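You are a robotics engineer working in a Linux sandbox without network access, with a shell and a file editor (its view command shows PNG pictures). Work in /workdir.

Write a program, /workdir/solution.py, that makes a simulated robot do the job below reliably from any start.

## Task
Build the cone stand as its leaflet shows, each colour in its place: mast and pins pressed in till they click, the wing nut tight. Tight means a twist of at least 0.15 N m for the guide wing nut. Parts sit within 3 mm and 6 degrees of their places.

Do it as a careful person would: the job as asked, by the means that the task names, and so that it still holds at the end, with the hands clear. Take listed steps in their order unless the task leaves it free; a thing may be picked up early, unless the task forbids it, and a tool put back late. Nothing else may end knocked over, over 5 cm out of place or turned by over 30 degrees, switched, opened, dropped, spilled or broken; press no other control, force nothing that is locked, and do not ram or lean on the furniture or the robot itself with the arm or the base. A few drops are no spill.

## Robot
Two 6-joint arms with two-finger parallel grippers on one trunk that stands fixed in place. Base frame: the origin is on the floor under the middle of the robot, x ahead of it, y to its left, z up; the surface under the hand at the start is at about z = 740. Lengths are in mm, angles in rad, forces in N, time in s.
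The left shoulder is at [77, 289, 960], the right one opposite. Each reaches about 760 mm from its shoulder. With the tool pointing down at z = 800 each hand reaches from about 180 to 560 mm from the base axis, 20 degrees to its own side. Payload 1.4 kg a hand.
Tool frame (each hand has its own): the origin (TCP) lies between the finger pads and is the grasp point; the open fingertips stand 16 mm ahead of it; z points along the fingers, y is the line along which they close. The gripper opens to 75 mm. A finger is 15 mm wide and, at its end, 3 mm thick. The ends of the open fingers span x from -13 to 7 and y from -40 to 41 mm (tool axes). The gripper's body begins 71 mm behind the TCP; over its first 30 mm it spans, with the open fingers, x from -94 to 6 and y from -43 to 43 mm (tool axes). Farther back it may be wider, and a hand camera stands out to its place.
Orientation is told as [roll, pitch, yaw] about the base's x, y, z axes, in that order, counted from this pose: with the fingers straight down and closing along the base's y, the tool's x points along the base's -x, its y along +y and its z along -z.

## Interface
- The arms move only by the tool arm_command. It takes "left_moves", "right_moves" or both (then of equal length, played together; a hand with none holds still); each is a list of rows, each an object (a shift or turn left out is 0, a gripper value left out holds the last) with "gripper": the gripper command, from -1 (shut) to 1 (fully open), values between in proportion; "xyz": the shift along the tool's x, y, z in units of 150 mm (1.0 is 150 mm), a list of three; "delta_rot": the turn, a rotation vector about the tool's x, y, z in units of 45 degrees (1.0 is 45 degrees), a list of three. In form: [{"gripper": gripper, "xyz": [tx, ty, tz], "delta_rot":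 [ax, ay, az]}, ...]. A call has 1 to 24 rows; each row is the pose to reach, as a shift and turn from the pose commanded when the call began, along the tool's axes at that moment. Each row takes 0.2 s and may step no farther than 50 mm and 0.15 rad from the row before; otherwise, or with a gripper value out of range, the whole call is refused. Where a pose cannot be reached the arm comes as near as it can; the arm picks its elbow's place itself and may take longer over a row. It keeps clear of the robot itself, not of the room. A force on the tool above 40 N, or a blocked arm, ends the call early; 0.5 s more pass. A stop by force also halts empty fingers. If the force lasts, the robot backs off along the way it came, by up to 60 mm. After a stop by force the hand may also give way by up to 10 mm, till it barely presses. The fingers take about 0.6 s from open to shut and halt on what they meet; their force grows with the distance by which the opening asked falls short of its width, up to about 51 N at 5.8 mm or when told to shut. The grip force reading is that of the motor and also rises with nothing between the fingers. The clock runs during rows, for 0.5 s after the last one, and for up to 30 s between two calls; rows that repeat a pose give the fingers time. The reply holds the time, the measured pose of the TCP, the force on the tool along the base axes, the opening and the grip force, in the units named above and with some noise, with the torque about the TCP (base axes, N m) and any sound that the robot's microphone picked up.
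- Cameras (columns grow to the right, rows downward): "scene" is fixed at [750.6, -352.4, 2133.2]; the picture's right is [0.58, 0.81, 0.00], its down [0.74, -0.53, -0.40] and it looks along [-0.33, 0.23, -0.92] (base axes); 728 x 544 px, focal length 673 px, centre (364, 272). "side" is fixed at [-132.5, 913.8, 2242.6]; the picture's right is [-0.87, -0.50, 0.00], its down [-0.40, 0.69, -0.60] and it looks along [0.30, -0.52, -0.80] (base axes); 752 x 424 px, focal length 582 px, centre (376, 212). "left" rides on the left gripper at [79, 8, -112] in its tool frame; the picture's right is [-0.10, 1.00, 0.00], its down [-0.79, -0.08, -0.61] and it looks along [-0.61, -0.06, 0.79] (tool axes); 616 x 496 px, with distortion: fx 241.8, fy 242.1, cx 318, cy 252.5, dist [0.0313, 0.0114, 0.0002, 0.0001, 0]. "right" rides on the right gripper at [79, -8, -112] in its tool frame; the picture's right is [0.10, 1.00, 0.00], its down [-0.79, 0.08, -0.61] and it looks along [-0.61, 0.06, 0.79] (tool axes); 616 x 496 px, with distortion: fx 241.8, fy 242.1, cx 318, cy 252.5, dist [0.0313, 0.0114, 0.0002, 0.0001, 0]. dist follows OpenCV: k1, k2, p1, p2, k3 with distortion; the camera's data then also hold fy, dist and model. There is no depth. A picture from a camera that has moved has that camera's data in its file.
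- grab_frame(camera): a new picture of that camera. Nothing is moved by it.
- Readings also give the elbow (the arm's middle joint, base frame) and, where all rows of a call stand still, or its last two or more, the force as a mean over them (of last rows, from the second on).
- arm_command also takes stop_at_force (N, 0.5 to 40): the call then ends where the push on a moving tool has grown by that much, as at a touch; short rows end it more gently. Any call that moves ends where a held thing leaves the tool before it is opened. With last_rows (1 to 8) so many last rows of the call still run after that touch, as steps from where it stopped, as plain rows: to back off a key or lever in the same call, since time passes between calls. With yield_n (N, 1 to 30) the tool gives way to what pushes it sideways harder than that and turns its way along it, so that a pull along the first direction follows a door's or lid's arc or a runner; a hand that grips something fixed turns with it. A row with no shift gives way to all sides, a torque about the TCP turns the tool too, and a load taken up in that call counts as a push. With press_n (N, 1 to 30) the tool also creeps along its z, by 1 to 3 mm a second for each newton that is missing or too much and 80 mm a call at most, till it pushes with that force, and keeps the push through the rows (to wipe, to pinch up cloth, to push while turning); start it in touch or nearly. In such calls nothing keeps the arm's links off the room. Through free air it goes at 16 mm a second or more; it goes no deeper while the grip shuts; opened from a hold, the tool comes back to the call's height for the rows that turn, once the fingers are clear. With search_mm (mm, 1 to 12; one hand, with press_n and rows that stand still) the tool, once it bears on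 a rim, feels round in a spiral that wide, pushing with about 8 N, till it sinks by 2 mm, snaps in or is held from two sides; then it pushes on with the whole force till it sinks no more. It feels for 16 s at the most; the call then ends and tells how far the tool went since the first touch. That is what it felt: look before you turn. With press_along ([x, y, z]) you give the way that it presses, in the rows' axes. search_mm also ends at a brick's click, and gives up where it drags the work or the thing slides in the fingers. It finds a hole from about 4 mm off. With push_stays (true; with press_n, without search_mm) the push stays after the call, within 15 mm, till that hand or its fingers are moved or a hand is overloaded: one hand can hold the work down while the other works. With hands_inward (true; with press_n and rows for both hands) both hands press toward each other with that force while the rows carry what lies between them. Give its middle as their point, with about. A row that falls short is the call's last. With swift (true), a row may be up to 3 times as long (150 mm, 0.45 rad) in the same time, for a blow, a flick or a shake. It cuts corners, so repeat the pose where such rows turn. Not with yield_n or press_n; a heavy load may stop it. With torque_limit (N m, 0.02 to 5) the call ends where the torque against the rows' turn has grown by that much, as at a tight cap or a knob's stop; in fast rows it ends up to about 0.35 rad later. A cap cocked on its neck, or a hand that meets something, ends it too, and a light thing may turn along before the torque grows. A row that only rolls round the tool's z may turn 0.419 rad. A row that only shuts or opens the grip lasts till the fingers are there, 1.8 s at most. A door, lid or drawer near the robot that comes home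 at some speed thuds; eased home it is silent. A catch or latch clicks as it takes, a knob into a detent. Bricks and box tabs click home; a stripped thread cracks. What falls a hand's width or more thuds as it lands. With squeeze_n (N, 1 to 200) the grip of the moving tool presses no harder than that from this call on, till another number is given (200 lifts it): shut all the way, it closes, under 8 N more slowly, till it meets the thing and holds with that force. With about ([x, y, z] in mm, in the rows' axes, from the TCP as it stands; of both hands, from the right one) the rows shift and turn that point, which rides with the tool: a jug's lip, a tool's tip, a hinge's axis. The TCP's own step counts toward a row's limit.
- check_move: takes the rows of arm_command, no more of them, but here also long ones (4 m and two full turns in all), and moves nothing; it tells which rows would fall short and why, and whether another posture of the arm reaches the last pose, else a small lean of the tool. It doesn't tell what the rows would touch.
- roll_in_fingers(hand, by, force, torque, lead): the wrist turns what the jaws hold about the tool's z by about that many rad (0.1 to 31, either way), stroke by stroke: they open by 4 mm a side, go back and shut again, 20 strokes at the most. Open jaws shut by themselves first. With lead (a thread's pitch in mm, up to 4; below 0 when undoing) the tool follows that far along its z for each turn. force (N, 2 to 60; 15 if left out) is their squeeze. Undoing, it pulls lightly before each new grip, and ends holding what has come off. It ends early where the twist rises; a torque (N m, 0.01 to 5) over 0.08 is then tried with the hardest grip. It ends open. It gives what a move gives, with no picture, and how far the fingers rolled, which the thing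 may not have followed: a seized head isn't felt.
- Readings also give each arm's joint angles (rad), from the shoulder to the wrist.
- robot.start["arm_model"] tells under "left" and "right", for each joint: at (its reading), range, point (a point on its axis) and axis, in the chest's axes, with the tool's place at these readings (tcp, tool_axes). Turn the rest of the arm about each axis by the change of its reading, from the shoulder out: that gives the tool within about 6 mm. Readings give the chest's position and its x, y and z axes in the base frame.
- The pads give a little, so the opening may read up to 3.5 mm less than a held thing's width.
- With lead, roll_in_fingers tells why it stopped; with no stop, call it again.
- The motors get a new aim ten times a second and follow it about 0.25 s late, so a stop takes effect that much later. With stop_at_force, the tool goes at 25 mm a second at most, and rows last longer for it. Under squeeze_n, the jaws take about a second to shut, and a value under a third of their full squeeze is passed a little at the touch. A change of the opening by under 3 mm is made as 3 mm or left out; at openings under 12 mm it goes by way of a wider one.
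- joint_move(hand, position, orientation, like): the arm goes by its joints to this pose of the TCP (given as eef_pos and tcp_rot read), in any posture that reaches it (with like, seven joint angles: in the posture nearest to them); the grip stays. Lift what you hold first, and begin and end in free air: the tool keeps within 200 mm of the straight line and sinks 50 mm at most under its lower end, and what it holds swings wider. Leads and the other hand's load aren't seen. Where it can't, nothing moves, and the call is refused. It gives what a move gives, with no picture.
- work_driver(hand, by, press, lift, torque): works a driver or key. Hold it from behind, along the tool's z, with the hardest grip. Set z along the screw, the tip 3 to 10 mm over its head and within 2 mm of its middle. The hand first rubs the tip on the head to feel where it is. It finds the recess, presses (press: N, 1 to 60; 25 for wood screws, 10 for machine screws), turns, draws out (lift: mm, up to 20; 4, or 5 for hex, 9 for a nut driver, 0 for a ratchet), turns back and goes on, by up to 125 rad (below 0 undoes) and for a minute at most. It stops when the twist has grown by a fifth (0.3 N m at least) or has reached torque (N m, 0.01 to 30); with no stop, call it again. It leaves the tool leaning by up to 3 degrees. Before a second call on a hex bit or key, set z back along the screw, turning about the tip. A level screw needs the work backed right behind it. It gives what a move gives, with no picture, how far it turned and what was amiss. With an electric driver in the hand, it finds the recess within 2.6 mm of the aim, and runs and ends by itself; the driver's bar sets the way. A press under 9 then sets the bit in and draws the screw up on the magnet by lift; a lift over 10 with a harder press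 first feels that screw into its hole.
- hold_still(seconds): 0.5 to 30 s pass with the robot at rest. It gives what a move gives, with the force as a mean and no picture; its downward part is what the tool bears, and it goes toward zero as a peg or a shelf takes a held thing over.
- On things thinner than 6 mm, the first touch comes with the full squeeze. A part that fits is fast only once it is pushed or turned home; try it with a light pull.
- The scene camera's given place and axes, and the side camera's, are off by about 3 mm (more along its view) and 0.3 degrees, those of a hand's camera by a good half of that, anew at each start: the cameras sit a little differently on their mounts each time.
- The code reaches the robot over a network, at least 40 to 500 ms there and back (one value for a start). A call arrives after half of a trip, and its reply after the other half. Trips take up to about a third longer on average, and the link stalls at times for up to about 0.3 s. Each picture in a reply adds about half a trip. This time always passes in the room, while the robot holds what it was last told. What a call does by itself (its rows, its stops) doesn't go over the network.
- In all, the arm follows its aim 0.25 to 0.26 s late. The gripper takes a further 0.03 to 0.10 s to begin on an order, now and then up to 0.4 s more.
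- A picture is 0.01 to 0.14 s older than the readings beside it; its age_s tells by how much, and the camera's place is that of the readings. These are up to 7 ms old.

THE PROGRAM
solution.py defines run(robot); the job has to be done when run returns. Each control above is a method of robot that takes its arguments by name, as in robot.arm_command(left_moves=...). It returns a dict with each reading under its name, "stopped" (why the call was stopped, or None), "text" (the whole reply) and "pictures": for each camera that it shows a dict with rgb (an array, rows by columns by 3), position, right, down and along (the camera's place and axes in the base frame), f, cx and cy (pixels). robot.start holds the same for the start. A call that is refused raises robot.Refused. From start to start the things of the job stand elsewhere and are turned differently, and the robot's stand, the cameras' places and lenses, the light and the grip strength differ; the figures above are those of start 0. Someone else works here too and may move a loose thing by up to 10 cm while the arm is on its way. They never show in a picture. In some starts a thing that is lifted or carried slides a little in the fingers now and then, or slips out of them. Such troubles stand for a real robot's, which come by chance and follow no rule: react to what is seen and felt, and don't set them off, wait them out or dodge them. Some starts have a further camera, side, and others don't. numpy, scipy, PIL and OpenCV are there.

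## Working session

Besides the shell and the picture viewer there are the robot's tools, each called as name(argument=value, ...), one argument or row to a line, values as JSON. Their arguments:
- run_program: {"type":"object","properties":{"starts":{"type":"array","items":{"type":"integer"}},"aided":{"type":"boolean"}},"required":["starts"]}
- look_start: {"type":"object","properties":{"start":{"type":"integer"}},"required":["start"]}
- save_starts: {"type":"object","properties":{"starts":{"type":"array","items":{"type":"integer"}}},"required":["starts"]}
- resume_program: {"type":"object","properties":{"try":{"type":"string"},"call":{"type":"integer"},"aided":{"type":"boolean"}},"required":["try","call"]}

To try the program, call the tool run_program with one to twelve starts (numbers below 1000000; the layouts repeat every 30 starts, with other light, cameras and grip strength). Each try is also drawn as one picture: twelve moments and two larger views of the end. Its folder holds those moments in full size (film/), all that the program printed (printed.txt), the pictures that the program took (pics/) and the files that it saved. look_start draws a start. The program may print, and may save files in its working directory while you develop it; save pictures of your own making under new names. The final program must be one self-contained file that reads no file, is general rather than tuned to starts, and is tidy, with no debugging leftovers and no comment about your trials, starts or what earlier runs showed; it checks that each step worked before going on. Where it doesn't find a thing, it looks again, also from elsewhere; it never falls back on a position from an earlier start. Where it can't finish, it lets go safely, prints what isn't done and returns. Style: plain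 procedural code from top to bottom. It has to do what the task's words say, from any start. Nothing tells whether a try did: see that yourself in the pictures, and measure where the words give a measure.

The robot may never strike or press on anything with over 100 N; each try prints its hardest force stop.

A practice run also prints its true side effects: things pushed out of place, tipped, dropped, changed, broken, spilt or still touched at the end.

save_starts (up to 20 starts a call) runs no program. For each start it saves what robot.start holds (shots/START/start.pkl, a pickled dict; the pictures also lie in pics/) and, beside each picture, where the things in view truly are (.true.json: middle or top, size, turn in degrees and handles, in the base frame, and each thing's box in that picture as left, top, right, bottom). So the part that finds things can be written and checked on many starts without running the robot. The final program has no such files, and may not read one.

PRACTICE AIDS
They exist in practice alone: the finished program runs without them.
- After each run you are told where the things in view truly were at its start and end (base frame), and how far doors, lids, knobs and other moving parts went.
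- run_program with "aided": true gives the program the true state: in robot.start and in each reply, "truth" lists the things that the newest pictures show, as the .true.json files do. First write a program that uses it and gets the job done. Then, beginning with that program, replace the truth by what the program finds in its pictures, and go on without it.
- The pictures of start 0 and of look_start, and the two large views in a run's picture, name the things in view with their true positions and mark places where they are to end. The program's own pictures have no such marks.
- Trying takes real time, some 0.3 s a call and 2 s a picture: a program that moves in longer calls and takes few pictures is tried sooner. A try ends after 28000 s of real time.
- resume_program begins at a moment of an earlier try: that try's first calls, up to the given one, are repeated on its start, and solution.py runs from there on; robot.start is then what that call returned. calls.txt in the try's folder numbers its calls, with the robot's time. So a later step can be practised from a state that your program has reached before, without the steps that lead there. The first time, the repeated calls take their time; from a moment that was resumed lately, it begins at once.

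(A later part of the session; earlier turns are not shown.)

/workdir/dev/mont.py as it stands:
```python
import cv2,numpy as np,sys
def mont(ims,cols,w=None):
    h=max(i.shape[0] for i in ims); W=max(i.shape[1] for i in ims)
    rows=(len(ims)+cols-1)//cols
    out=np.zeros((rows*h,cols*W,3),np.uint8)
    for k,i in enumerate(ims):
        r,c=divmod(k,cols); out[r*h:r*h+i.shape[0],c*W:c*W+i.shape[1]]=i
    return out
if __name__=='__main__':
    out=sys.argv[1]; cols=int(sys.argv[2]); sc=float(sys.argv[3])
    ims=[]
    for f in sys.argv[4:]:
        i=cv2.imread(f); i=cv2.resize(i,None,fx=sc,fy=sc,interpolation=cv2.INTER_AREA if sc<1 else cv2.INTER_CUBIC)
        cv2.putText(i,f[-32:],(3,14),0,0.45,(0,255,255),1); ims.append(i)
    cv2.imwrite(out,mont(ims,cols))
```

View /workdir/dev/m1.png

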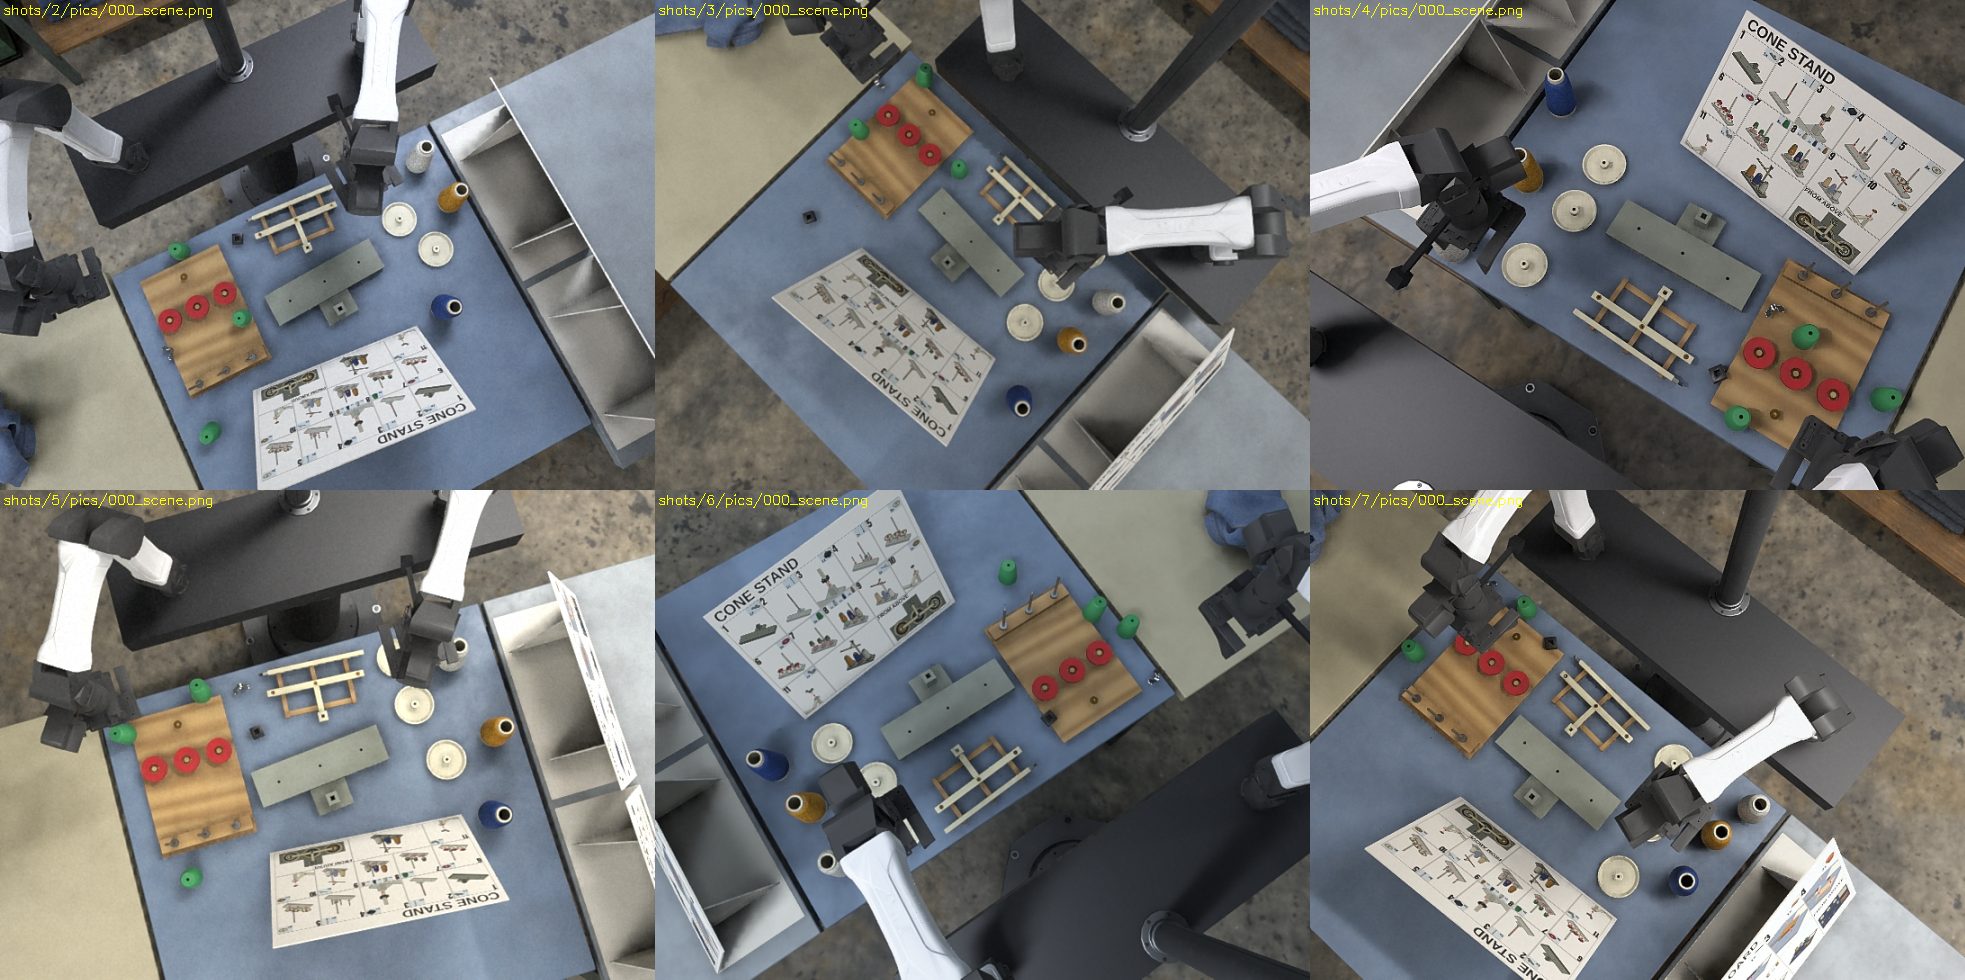

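```bash
cd /workdir; cat > dev/tab2.py <<'E'
import json,glob,pickle,numpy as np
for s in range(30):
    th={}
    for f in glob.glob(f'shots/{s}/pics/*.true.json'):
        for t in json.load(open(f))['things']:
            th[(t['name'],tuple(t['centre']))]=t
    out=[]
    for k,t in sorted(th.items()):
        n=t['name']
        if n in('felt pad',): continue
        c=[int(x) for x in t['centre']]
        ab={'brass washer':'W','cone dish':'D','cone holder':'H','mast collar':'C','stand base':'B','thread guide':'G','topstitch cone':'K'}[n]
        out.append(f"{ab}{c[0]},{c[1]}"+(f",{c[2]}" if ab in 'HCG' else '')+(f"y{int(t['yaw'])}" if ab in 'BGW' else '')+(f" T{t['tilt']}" if t['tilt'] else ''))
    print(s,' '.join(out))
E
python3 dev/tab2.py; python3 dev/mont.py dev/m1.png 3 0.9 shots/{8,9,10,11,12,13}/pics/000_scene.png
```

```text
0 W227,-393y175 D235,117 D352,139 D471,130 H201,-472,773 H205,-298,773 H568,-363,765 C264,-235,747 B431,-78y-87 G289,-95,758y-90 K231,228 K370,242 K570,265
1 W285,-385y-180 D228,158 D357,126 D513,135 H285,-318,773 H456,-352,773 H484,-534,765 C230,-426,751 T19 B480,-98y-89 G326,-74,758y-86 K254,267 K476,266 K624,270
2 W335,-335y180 D320,174 D442,200 D549,246 H271,-319,765 H487,-251,773 H692,-429,765 C306,-181,747 B528,-34y-87 G370,-33,758y-94 K332,312 K457,334 K682,193
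3 W235,-385y180 D218,126 D328,125 D449,134 H179,-462,770 T15 H290,-237,765 H391,-481,773 C629,-419,747 B429,-93y-93 G279,-81,758y-91 K281,239 K405,239 K586,243
4 W381,-417y-179 D378,108 D518,87 D630,90 H342,-365,773 H505,-570,765 H528,-400,773 C391,-300,752 T16 B579,-135y-89 G430,-144,758y-93 K337,242 K526,200 K699,236
5 W335,-385y180 D322,116 D433,124 D569,155 H276,-319,769 T13 H324,-504,770 T16 H660,-440,765 C397,-225,747 B536,-110y-85 G369,-75,758y-93 K356,230 K541,271 K709,213
6 W385,-185y180 D381,305 D493,294 D617,328 H479,-348,765 H552,-310,769 T13 H735,-201,765 C406,-83,755 B573,83y-91 G418,116,758y-87 K395,434 K521,431 K638,453
7 W292,-317y-179 D282,133 D408,172 D539,197 H226,-347,765 H326,-464,765 H464,-467,765 C253,-249,755 B487,-45y-90 G335,-81,758y-95 K251,320 K342,296 K458,304
8 W335,-235y180 D356,225 D585,307 D722,317 H491,-138,773 H501,-270,773 H630,-303,765 C330,-377,747 B531,75y-90 G365,51,758y-89 K352,402 K460,341 K524,427
9 W285,-285y-180 D281,222 D402,245 D517,250 H433,-266,773 H505,-421,765 H639,-295,765 C310,-173,752 T28 B489,21y-89 G344,-1,754y96 T10 K274,337 K427,369 K622,358
10 W335,-385y180 D335,79 D450,105 D555,145 H310,-261,769 T13 H488,-344,773 H678,-409,765 C399,-539,747 B531,-119y-91 G383,-99,758y-87 K331,200 K388,278 K765,165
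11 W235,-185y180 D235,289 D353,349 D470,338 H239,-241,773 H561,-156,765 H593,-233,765 C211,-139,755 B426,81y-90 G289,64,758y-92 K222,461 K352,449 K497,460
12 W379,-387y177 D355,131 D496,116 D611,120 H474,-546,765 H555,-386,773 H715,-412,765 C433,34,747 B582,-109y-96 G426,-126,754y-93 T6 K365,264 K482,254 K691,239
13 W335,-335y180 D332,140 D457,170 D577,174 H310,-471,765 H491,-489,765 H730,-344,765 C271,-358,747 B532,-41y-88 G391,-49,758y-89 K330,277 K493,285 K641,302
14 W285,-385y180 D295,147 D408,119 D530,110 H254,-228,765 H257,-511,769 T12 H653,-375,765 C488,-427,755 B493,-103y-87 G354,-141,755y89 T11 K282,243 K384,247 K549,228
15 W235,-385y180 D249,59 D355,106 D500,109 H241,-287,773 H402,-385,773 H654,-367,765 C217,-521,747 B434,-108y-87 G281,-115,758y-86 K253,209 K414,254 K529,254
16 W285,-235y180 D279,251 D400,297 D531,286 H251,-363,765 H566,-376,765 H706,-329,765 C350,-92,747 B485,62y-93 G317,54,758y-89 K312,410 K445,412 K603,398
17 W335,-285y180 D340,182 D455,211 D584,204 H502,-285,773 H624,-416,765 H683,-320,765 C535,-429,747 B537,-17y-90 G380,-26,758y-91 K312,306 K554,337 K719,269
18 W217,-230y178 D213,267 D355,295 D466,287 H407,-362,769 T13 H587,-253,765 H595,-342,765 C305,-85,747 B430,58y-87 G274,62,758y-89 K231,371 K377,390 K464,392
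19 W285,-335y180 D281,149 D416,162 D521,180 H463,-285,773 H656,-278,765 H708,-352,765 C613,-406,747 B488,-63y-90 G338,-53,758y-89 K271,304 K383,280 K540,288
20 W335,-335y180 D328,198 D452,165 D564,225 H408,-193,765 H536,-459,769 T13 H694,-327,765 C345,-464,747 B537,-45y-90 G385,-37,758y-86 K327,316 K455,322 K564,322
21 W331,-178y-180 D344,349 D453,330 D585,330 H492,-149,773 H526,-265,773 H681,-146,765 C296,-272,755 B537,124y-90 G382,80,758y-96 K297,467 K400,474 K600,454
22 W385,-335y180 D375,137 D498,179 D608,192 H323,-351,769 T12 H552,-263,773 H734,-416,765 C567,-489,747 B588,-38y-93 G432,-76,758y-94 K381,280 K486,296 K716,320
23 W330,-274y-177 D324,257 D493,258 D697,300 H365,-428,765 H672,-375,765 H693,-270,765 C317,-327,755 B537,5y-90 G381,0,758y-90 K315,370 K430,355 K514,360
24 W285,-385y180 D303,87 D438,128 D583,220 H472,-387,773 H480,-523,765 H651,-479,765 C599,-384,747 B494,-105y-92 G334,-105,763y89 T22 K249,230 K333,261 K474,274
25 W235,-285y180 D217,187 D358,236 D471,230 H396,-424,765 H404,-276,773 H619,-326,765 C217,-412,747 B431,20y-88 G283,19,756y92 T12 K233,291 K409,354 K580,316
26 W335,-335y180 D339,171 D449,191 D568,218 H502,-263,773 H513,-466,765 H528,-367,773 C285,-377,752 T19 B530,-58y-88 G384,-46,758y-89 K286,268 K432,322 K720,298
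27 W235,-385y180 D227,140 D354,118 D471,118 H220,-264,770 T14 H401,-451,773 H428,-517,765 C296,-242,747 B439,-96y-89 G300,-97,753y-87 T8 K267,253 K423,241 K607,214
28 W335,-285y180 D322,205 D454,220 D695,358 H508,-363,773 H525,-447,765 H722,-363,765 C485,-256,755 B534,1y-92 G369,-38,758y-94 K401,346 K530,364 K586,200
29 W335,-385y180 D403,107 D548,108 D758,233 H315,-325,773 H513,-409,773 H687,-399,765 C545,-513,747 B534,-116y-92 G382,-77,758y-82 K332,261 K461,221 K546,236
```

View /workdir/dev/m1.png

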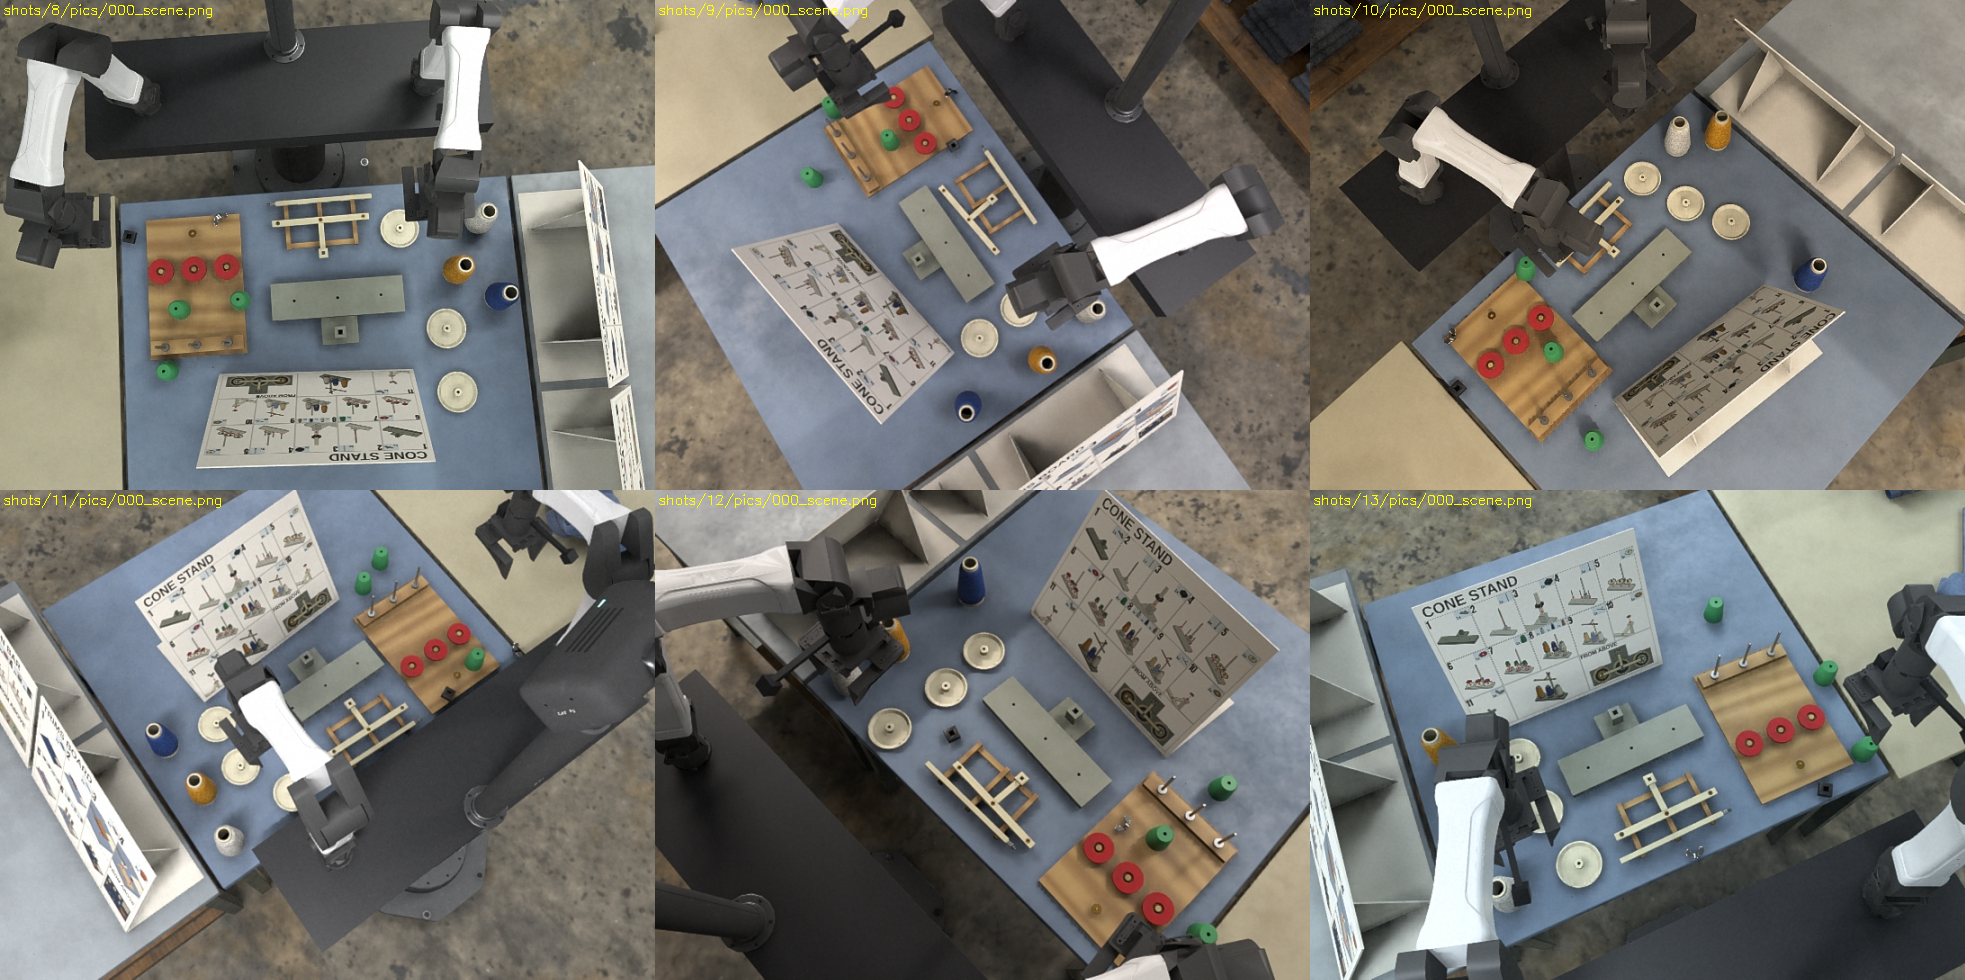

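```bash
cd /workdir; cat > dev/lib0.py <<'E'
import numpy as np, cv2, pickle
from scipy.spatial.transform import Rotation as Rot
R0=np.diag([-1.,1,-1])
def rpy2R(r): return Rot.from_euler('xyz',r).as_matrix()@R0
def R2rpy(R): return Rot.from_matrix(R@R0.T).as_euler('xyz')
S={}
def pose(h): 
    r=S['r']; return np.array(r[h+'_eef_pos'],float), rpy2R(r[h+'_tcp_rot'])
def init(robot):
    S['robot']=robot; S['r']=robot.start
    S['cmd']={h:pose(h) for h in('left','right')}
def move(h,p,R,grip=None,step=40,astep=0.12,**kw):
    p=np.array(p,float)
    while True:
        p0,Rr=S['cmd'][h]
        d=Rr.T@(p-p0); rv=Rot.from_matrix(Rr.T@R).as_rotvec()
        n=int(max(1,np.ceil(np.linalg.norm(d)/step),np.ceil(np.linalg.norm(rv)/astep)))
        m=min(n,24)
        rows=[{'xyz':list(d*(i+1)/n/150),'delta_rot':list(rv*(i+1)/n/(np.pi/4))} for i in range(m)]
        if grip is not None:
            for r in rows: r['gripper']=grip
        S['r']=S['robot'].arm_command(**{h+'_moves':rows},**kw)
        S['cmd'][h]=(p0+Rr@d*m/n, Rr@Rot.from_rotvec(rv*m/n).as_matrix())
        if S['r']['stopped']: print('STOP',S['r']['stopped']); return S['r']
        if m==n: return S['r']
E
cat > dev/e1.py <<'E'
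def run(robot):
    init(robot)
    r=move('left',[250,330,1000],rpy2R([0,0,0]))
    print(r['text']); print(r.keys(), r['pictures'].keys())
    r=move('right',[400,-150,1000],rpy2R([0,-0.7,0]))
    print(r['text'])
    for y in (-200,-100,0,80):
      for x,z in ((560,900),(600,980)):
        r=move('right',[x,y,z],rpy2R([0,-1.2,0]))
        print(r['text'])
    r=robot.grab_frame(camera='right'); print(r)
E
cat dev/lib0.py dev/e1.py > solution.py
python3 - <<'E'
import cv2,numpy as np,pickle
# leaflet corner estimate from two cameras in start 0
d=pickle.load(open('/workdir/shots/0/start.pkl','rb'))
def ray(c,u,v): return c['along']+c['right']*(u-c['cx'])/c['f']+c['down']*(v-c['cy'])/c['f']
def tri(l):
    A=np.zeros((3,3));b=np.zeros(3)
    for c,u,v in l:
        r=ray(c,u,v);r/=np.linalg.norm(r);M=np.eye(3)-np.outer(r,r);A+=M;b+=M@c['position']
    return np.linalg.solve(A,b)
a,b=d['pictures']['scene'],d['pictures']['side']
print(tri([(a,585,389),(b,251,159)]),tri([(a,377,539),(b,345,82)]),tri([(a,333,451),(b,372,141)]))
E
```

```text
[ 744.68693135  115.07575206 1003.69236065] [ 717.16686666 -319.84748443  978.68824868] [ 560.92605256 -276.32454926  825.47098461]
```

```bash
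cd /workdir; cat > dev/e1.py <<'E'
def run(robot):
    init(robot)
    r=move('left',[200,380,1000],rpy2R([0,0,0]))
    print(r['text']); print(r.keys(), r['pictures'].keys())
    r=move('right',[400,-150,1000],rpy2R([0,-0.7,0]))
    print(r['text'])
    for x,z in ((630,960),(560,870)):
      for y in (-220,-100,20):
        r=move('right',[x,y,z],rpy2R([0,-0.75,0]))
        print(r['text'])
        r=robot.grab_frame(camera='right')
    print({k:v for k,v in r.items() if k!='pictures'})
    r=move('right',[400,-150,1000],rpy2R([0,0,0]))
    for p in ([330,-90,860],[470,-70,860],[500,-400,880],[300,-400,860]):
        r=move('right',p,rpy2R([0,0,0]))
        print(r['text'])
        r=robot.grab_frame(camera='right')
E
cat dev/lib0.py dev/e1.py > solution.py
```

```text
(no output)
```

run_program(
  starts=[0],
  aided=true,
)

```text
start 0: the program ran to its end; ended at 27 s after 23 calls; force stops 0; side effects: none; picture: runs/004_start0/film.png
truly, at the start (base frame, mm): stand base middle [431.0, -78.0, 762.0], turned -87.0 degrees; cone dish middle [235.0, 117.0, 748.0], turned 106.0 degrees; felt pad middle [313.0, -329.0, 760.0], turned 175.0 degrees; cone holder middle [568.0, -363.0, 765.0], turned -36.0 degrees; topstitch cone middle [370.0, 242.0, 798.0], turned -61.0 degrees; cone dish middle [352.0, 139.0, 748.0], turned -178.0 degrees; felt pad middle [307.0, -401.0, 760.0], turned 175.0 degrees; cone holder middle [205.0, -298.0, 773.0], turned -157.0 degrees; topstitch cone middle [570.0, 265.0, 798.0], turned -121.0 degrees; cone dish middle [471.0, 130.0, 748.0], turned 180.0 degrees; felt pad middle [300.0, -472.0, 760.0], turned 175.0 degrees; cone holder middle [201.0, -472.0, 773.0], turned 108.0 degrees; topstitch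 cone middle [231.0, 228.0, 798.0], turned 128.0 degrees; mast collar middle [264.0, -235.0, 747.0], turned -93.0 degrees; thread guide middle [289.0, -95.0, 758.0], turned -90.0 degrees; brass washer middle [227.0, -393.0, 758.0], turned 175.0 degrees
truly, at the end (base frame, mm): stand base middle [431.0, -78.0, 762.0], turned -87.0 degrees; cone dish middle [235.0, 117.0, 748.0], turned 106.0 degrees; felt pad middle [313.0, -329.0, 760.0], turned 175.0 degrees; cone holder middle [568.0, -363.0, 765.0], turned -36.0 degrees; topstitch cone middle [370.0, 242.0, 798.0], turned -61.0 degrees; cone dish middle [352.0, 139.0, 748.0], turned -178.0 degrees; felt pad middle [307.0, -401.0, 760.0], turned 175.0 degrees; cone holder middle [205.0, -298.0, 773.0], turned -157.0 degrees; topstitch cone middle [570.0, 265.0, 798.0], turned -121.0 degrees; cone dish middle [471.0, 130.0, 748.0], turned 180.0 degrees; felt pad middle [300.0, -472.0, 760.0], turned 175.0 degrees; cone holder middle [201.0, -472.0, 773.0], turned 108.0 degrees; topstitch cone middle [231.0, 228.0, 798.0], turned 128.0 degrees; mast collar middle [264.0, -235.0, 747.0], turned -93.0 degrees; thread guide middle [289.0, -95.0, 758.0], turned -90.0 degrees; brass washer middle [227.0, -393.0, 758.0], turned 175.0 degrees
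position: [0.1, -0.2, 960.1]
chest axes: [[1.0, 0.0, 0.0], [0.0, 1.0, 0.0], [0.0, 0.0, 1.0]]
t: 21.7
left_eef_pos: [203.5, 378.5, 1001.3]
left_tcp_rot: [-0.012, -0.002, 0.003]
left_ft_force: [-0.6, -1.1, -0.6]
left_moment: [-0.05, -0.02, 0.1]
left_width: 74.9
left_finger_force: 0.0
left_joint angles: [-0.407, -0.257, 0.0, 1.962, 1.438, 1.559, -0.403]
left_elbow: [17.0, 281.1, 1215.0]
right_eef_pos: [466.6, -154.9, 862.8]
right_tcp_rot: [0.001, -0.014, 0.002]
right_ft_force: [-9.0, -2.7, -1.4]
right_moment: [-0.02, -0.1, -0.02]
right_width: 74.9
right_finger_force: 0.1
right_joint angles: [0.312, 0.857, 0.0, 1.072, 1.201, 1.574, 0.311]
right_elbow: [269.1, -232.0, 1132.9]
right joints allow a turn about the tool's z of: [1.745, -2.443]
chest position: [0.1, -0.2, 960.1]
chest axes: [[1.0, 0.0, 0.0], [0.0, 1.0, 0.0], [0.0, 0.0, 1.0]]
t: 24.5
left_eef_pos: [203.6, 378.5, 1001.3]
left_tcp_rot: [-0.012, -0.002, 0.003]
left_ft_force: [-0.4, -1.8, -1.2]
left_moment: [-0.06, -0.02, 0.06]
left_width: 74.9
left_finger_force: 0.0
left_joint angles: [-0.407, -0.257, 0.0, 1.962, 1.438, 1.559, -0.403]
left_elbow: [17.0, 281.1, 1215.0]
right_eef_pos: [504.1, -471.2, 878.1]
right_tcp_rot: [-0.023, -0.033, -0.002]
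right_ft_force: [-9.4, 3.5, -3.6]
right_moment: [-0.19, -0.21, -0.06]
right_width: 74.9
right_finger_force: 0.0
right_joint angles: [-0.335, 1.155, 0.0, 0.442, 1.504, 1.581, -0.332]
right_elbow: [307.2, -385.8, 1066.2]
right hand out of reach, approached as far as the arm can: row 9 (row 9: joint 4 at its end (1 is at the shoulder); short by 19.0 mm and 0.0 rad)
right joints allow a turn about the tool's z of: [2.443, -1.745]
chest position: [0.1, -0.2, 960.1]
chest axes: [[1.0, -0.0001, 0.0], [0.0001, 1.0, 0.0], [0.0, 0.0, 1.0]]
t: 26.8
left_eef_pos: [203.6, 378.5, 1001.3]
left_tcp_rot: [-0.012, -0.002, 0.003]
left_ft_force: [-0.1, -1.4, -0.7]
left_moment: [-0.05, -0.04, 0.04]
left_width: 74.9
left_finger_force: 0.1
left_joint angles: [-0.407, -0.257, 0.0, 1.962, 1.438, 1.559, -0.403]
left_elbow: [17.0, 281.1, 1215.0]
right_eef_pos: [295.9, -470.9, 858.2]
right_tcp_rot: [-0.005, 0.012, 0.0]
right_ft_force: [4.4, -2.0, 0.2]
right_moment: [0.0, 0.08, -0.03]
right_width: 74.9
right_finger_force: 0.0
right_joint angles: [-0.543, 0.325, 0.0, 1.95, 0.876, 1.581, -0.543]
right_elbow: [149.1, -353.8, 1209.9]
right joints allow a turn about the tool's z of: [2.793, -1.396]
chest position: [0.1, -0.2, 960.1]
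chest axes: [[1.0, 0.0, 0.0], [0.0, 1.0, 0.0], [0.0, 0.0, 1.0]]
```

```bash
cd /workdir; ls runs/004_start0 runs/004_start0/pics; cat runs/004_start0/calls.txt | cut -c1-200; grep -v "^left\|^chest\|elbow" runs/004_start0/printed.txt | head -120 | cut -c1-400
```

```text
runs/004_start0:
calls.txt
film
film.png
pics
printed.txt
solution.py

runs/004_start0/pics:
000_left.json
000_left.png
000_right.json
000_right.png
000_scene.json
000_scene.png
000_side.json
000_side.png
005_right.json
005_right.png
007_right.json
007_right.png
009_right.json
009_right.png
012_right.json
012_right.png
014_right.json
014_right.png
016_right.json
016_right.png
020_right.json
020_right.png
022_right.json
022_right.png
025_right.json
025_right.png
027_right.json
027_right.png
1 2.3 s arm_command
2 4.2 s arm_command
3 6.3 s arm_command
4 6.5 s grab_frame
5 8.1 s arm_command
6 8.3 s grab_frame
7 9.5 s arm_command
8 9.8 s grab_frame
9 12.0 s arm_command
10 12.3 s grab_frame
11 14.0 s arm_command
12 14.2 s grab_frame
13 15.6 s arm_command
14 15.9 s grab_frame
15 18.1 s arm_command
16 19.8 s arm_command
17 20.1 s grab_frame
18 21.7 s arm_command
19 21.9 s grab_frame
20 24.5 s arm_command
21 24.8 s grab_frame
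22 26.8 s arm_command
23 27.0 s grab_frame
t: 2.3
right_eef_pos: [350.6, -180.2, 961.5]
right_tcp_rot: [0.009, 0.0, 0.0]
right_ft_force: [-0.3, -0.4, 0.4]
right_moment: [0.01, 0.02, 0.01]
right_width: 74.9
right_finger_force: 0.1
right_joint angles: [0.34, 0.316, 0.0, 1.531, 1.29, 1.562, 0.339]
t: 4.2
right_eef_pos: [399.8, -151.1, 999.4]
right_tcp_rot: [0.009, -0.686, -0.004]
right_ft_force: [1.4, 0.0, 1.1]
right_moment: [0.01, 0.14, 0.05]
right_width: 74.9
right_finger_force: 0.0
right_joint angles: [0.503, -0.033, 0.0, 1.876, 0.675, 1.874, 0.405]
right joints allow a turn about the tool's z of: [1.571, -2.618]
t: 6.3
right_eef_pos: [630.2, -215.0, 965.5]
right_tcp_rot: [0.002, -0.759, -0.004]
right_ft_force: [-9.9, -1.1, -3.0]
right_moment: [0.0, -0.1, -0.07]
right_width: 74.9
right_finger_force: 0.0
right_joint angles: [0.173, 0.712, 0.0, 1.058, 0.62, 1.691, 0.129]
right joints allow a turn about the tool's z of: [1.92, -2.094]
t: 8.1
right_eef_pos: [629.9, -100.1, 966.4]
right_tcp_rot: [0.009, -0.758, 0.002]
right_ft_force: [-11.4, -5.2, -3.7]
right_moment: [0.04, -0.09, 0.05]
right_width: 74.9
right_finger_force: 0.1
right_joint angles: [0.386, 0.929, 0.0, 0.661, 0.829, 1.824, 0.286]
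right joints allow a turn about the tool's z of: [1.745, -2.269]
t: 9.5
right_eef_pos: [628.2, -67.7, 966.1]
right_tcp_rot: [0.009, -0.756, 0.004]
right_ft_force: [-3.2, -1.7, 1.1]
right_moment: [0.05, -0.07, 0.08]
right_width: 74.9
right_finger_force: 0.1
right_joint angles: [0.443, 1.121, 0.0, 0.288, 1.025, 1.859, 0.328]
right hand out of reach, approached as far as the arm can: row 1 (row 1: the arm is stretched; short by 8.0 mm and 0.0 rad)
right joints allow a turn about the tool's z of: [1.745, 0.0]
t: 12.0
right_eef_pos: [558.5, -306.7, 865.8]
right_tcp_rot: [-0.003, -0.735, -0.003]
right_ft_force: [6.4, -0.7, -1.0]
right_moment: [0.0, 0.08, -0.05]
right_width: 74.9
right_finger_force: 0.0
right_joint angles: [-0.014, 0.503, 0.0, 1.794, 0.11, 1.566, -0.009]
right joints allow a turn about the tool's z of: [2.094, -2.094]
t: 14.0
right_eef_pos: [556.5, -191.9, 871.4]
right_tcp_rot: [0.004, -0.759, 0.004]
right_ft_force: [-8.1, -3.0, -0.5]
right_moment: [0.06, -0.13, 0.1]
right_width: 74.9
right_finger_force: 0.1
right_joint angles: [0.253, 0.522, 0.0, 1.749, 0.126, 1.738, 0.183]
right joints allow a turn about the tool's z of: [1.92, -2.269]
t: 15.6
right_eef_pos: [557.2, -70.7, 874.6]
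right_tcp_rot: [0.009, -0.757, 0.0]
right_ft_force: [-7.0, -4.2, -1.1]
right_moment: [0.02, -0.07, 0.09]
right_width: 74.9
right_finger_force: 0.0
right_joint angles: [0.503, 0.688, 0.0, 1.454, 0.305, 1.901, 0.379]
right joints allow a turn about the tool's z of: [1.571, -2.443]
{'stopped': None, 'text': 'taken', 'taken': '', 'truth': [{'name': 'stand base', 'centre': [431.0, -78.0, 762.0], 'size': [290.0, 140.0, 45.0], 'yaw': -87.0, 'tilt': 0, 'foot_top_z': [740.0, 785.0]}, {'name': 'cone dish', 'centre': [235.0, 117.0, 748.0], 'size': [86.0, 86.0, 16.0], 'yaw': 106.0, 'tilt': 0, 'foot_top_z': [740.0, 756.0]}, {'name': 'felt pad', 'centre': [313.0, -329.0, 760.0], 'size'
t: 19.8
right_eef_pos: [329.9, -179.0, 862.0]
right_tcp_rot: [-0.002, -0.002, 0.005]
right_ft_force: [3.5, 1.2, 1.5]
right_moment: [-0.07, 0.04, 0.09]
right_width: 74.9
right_finger_force: 0.2
right_joint angles: [0.37, 0.339, 0.0, 1.909, 0.894, 1.573, 0.365]
right joints allow a turn about the tool's z of: [1.745, -2.618]
t: 21.7
right_eef_pos: [466.6, -154.9, 862.8]
right_tcp_rot: [0.001, -0.014, 0.002]
right_ft_force: [-9.0, -2.7, -1.4]
right_moment: [-0.02, -0.1, -0.02]
right_width: 74.9
right_finger_force: 0.1
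right_joint angles: [0.312, 0.857, 0.0, 1.072, 1.201, 1.574, 0.311]
right joints allow a turn about the tool's z of: [1.745, -2.443]
t: 24.5
right_eef_pos: [504.1, -471.2, 878.1]
right_tcp_rot: [-0.023, -0.033, -0.002]
right_ft_force: [-9.4, 3.5, -3.6]
right_moment: [-0.19, -0.21, -0.06]
right_width: 74.9
right_finger_force: 0.0
right_joint angles: [-0.335, 1.155, 0.0, 0.442, 1.504, 1.581, -0.332]
right hand out of reach, approached as far as the arm can: row 9 (row 9: joint 4 at its end (1 is at the shoulder); short by 19.0 mm and 0.0 rad)
right joints allow a turn about the tool's z of: [2.443, -1.745]
t: 26.8
right_eef_pos: [295.9, -470.9, 858.2]
right_tcp_rot: [-0.005, 0.012, 0.0]
right_ft_force: [4.4, -2.0, 0.2]
right_moment: [0.0, 0.08, -0.03]
right_width: 74.9
right_finger_force: 0.0
right_joint angles: [-0.543, 0.325, 0.0, 1.95, 0.876, 1.581, -0.543]
right joints allow a turn about the tool's z of: [2.793, -1.396]
```

View /workdir/runs/004_start0/film.png

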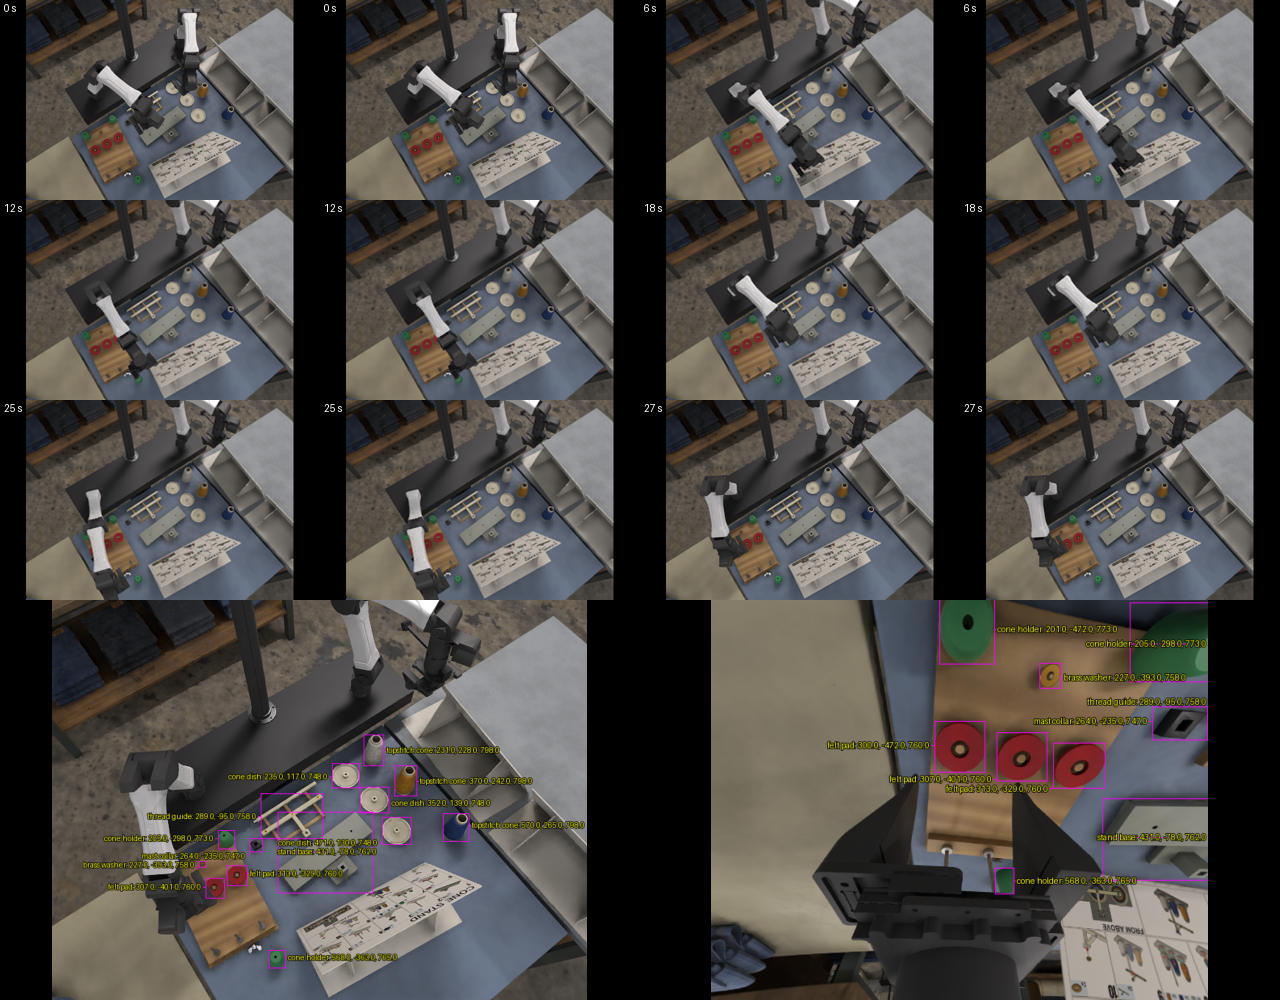

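```bash
cd /workdir; python3 - <<'E'
import cv2,numpy as np
ims=[]
for n in ('005','007','014','016'):
    i=cv2.imread(f'runs/004_start0/pics/{n}_right.png')
    i=cv2.rotate(i[:280],cv2.ROTATE_180)
    ims.append(cv2.resize(i,None,fx=3,fy=3,interpolation=cv2.INTER_LANCZOS4))
cv2.imwrite('dev/m1.png',np.vstack(ims[:2]));cv2.imwrite('dev/m2.png',np.vstack(ims[2:]))
E
```

```text
(no output)
```

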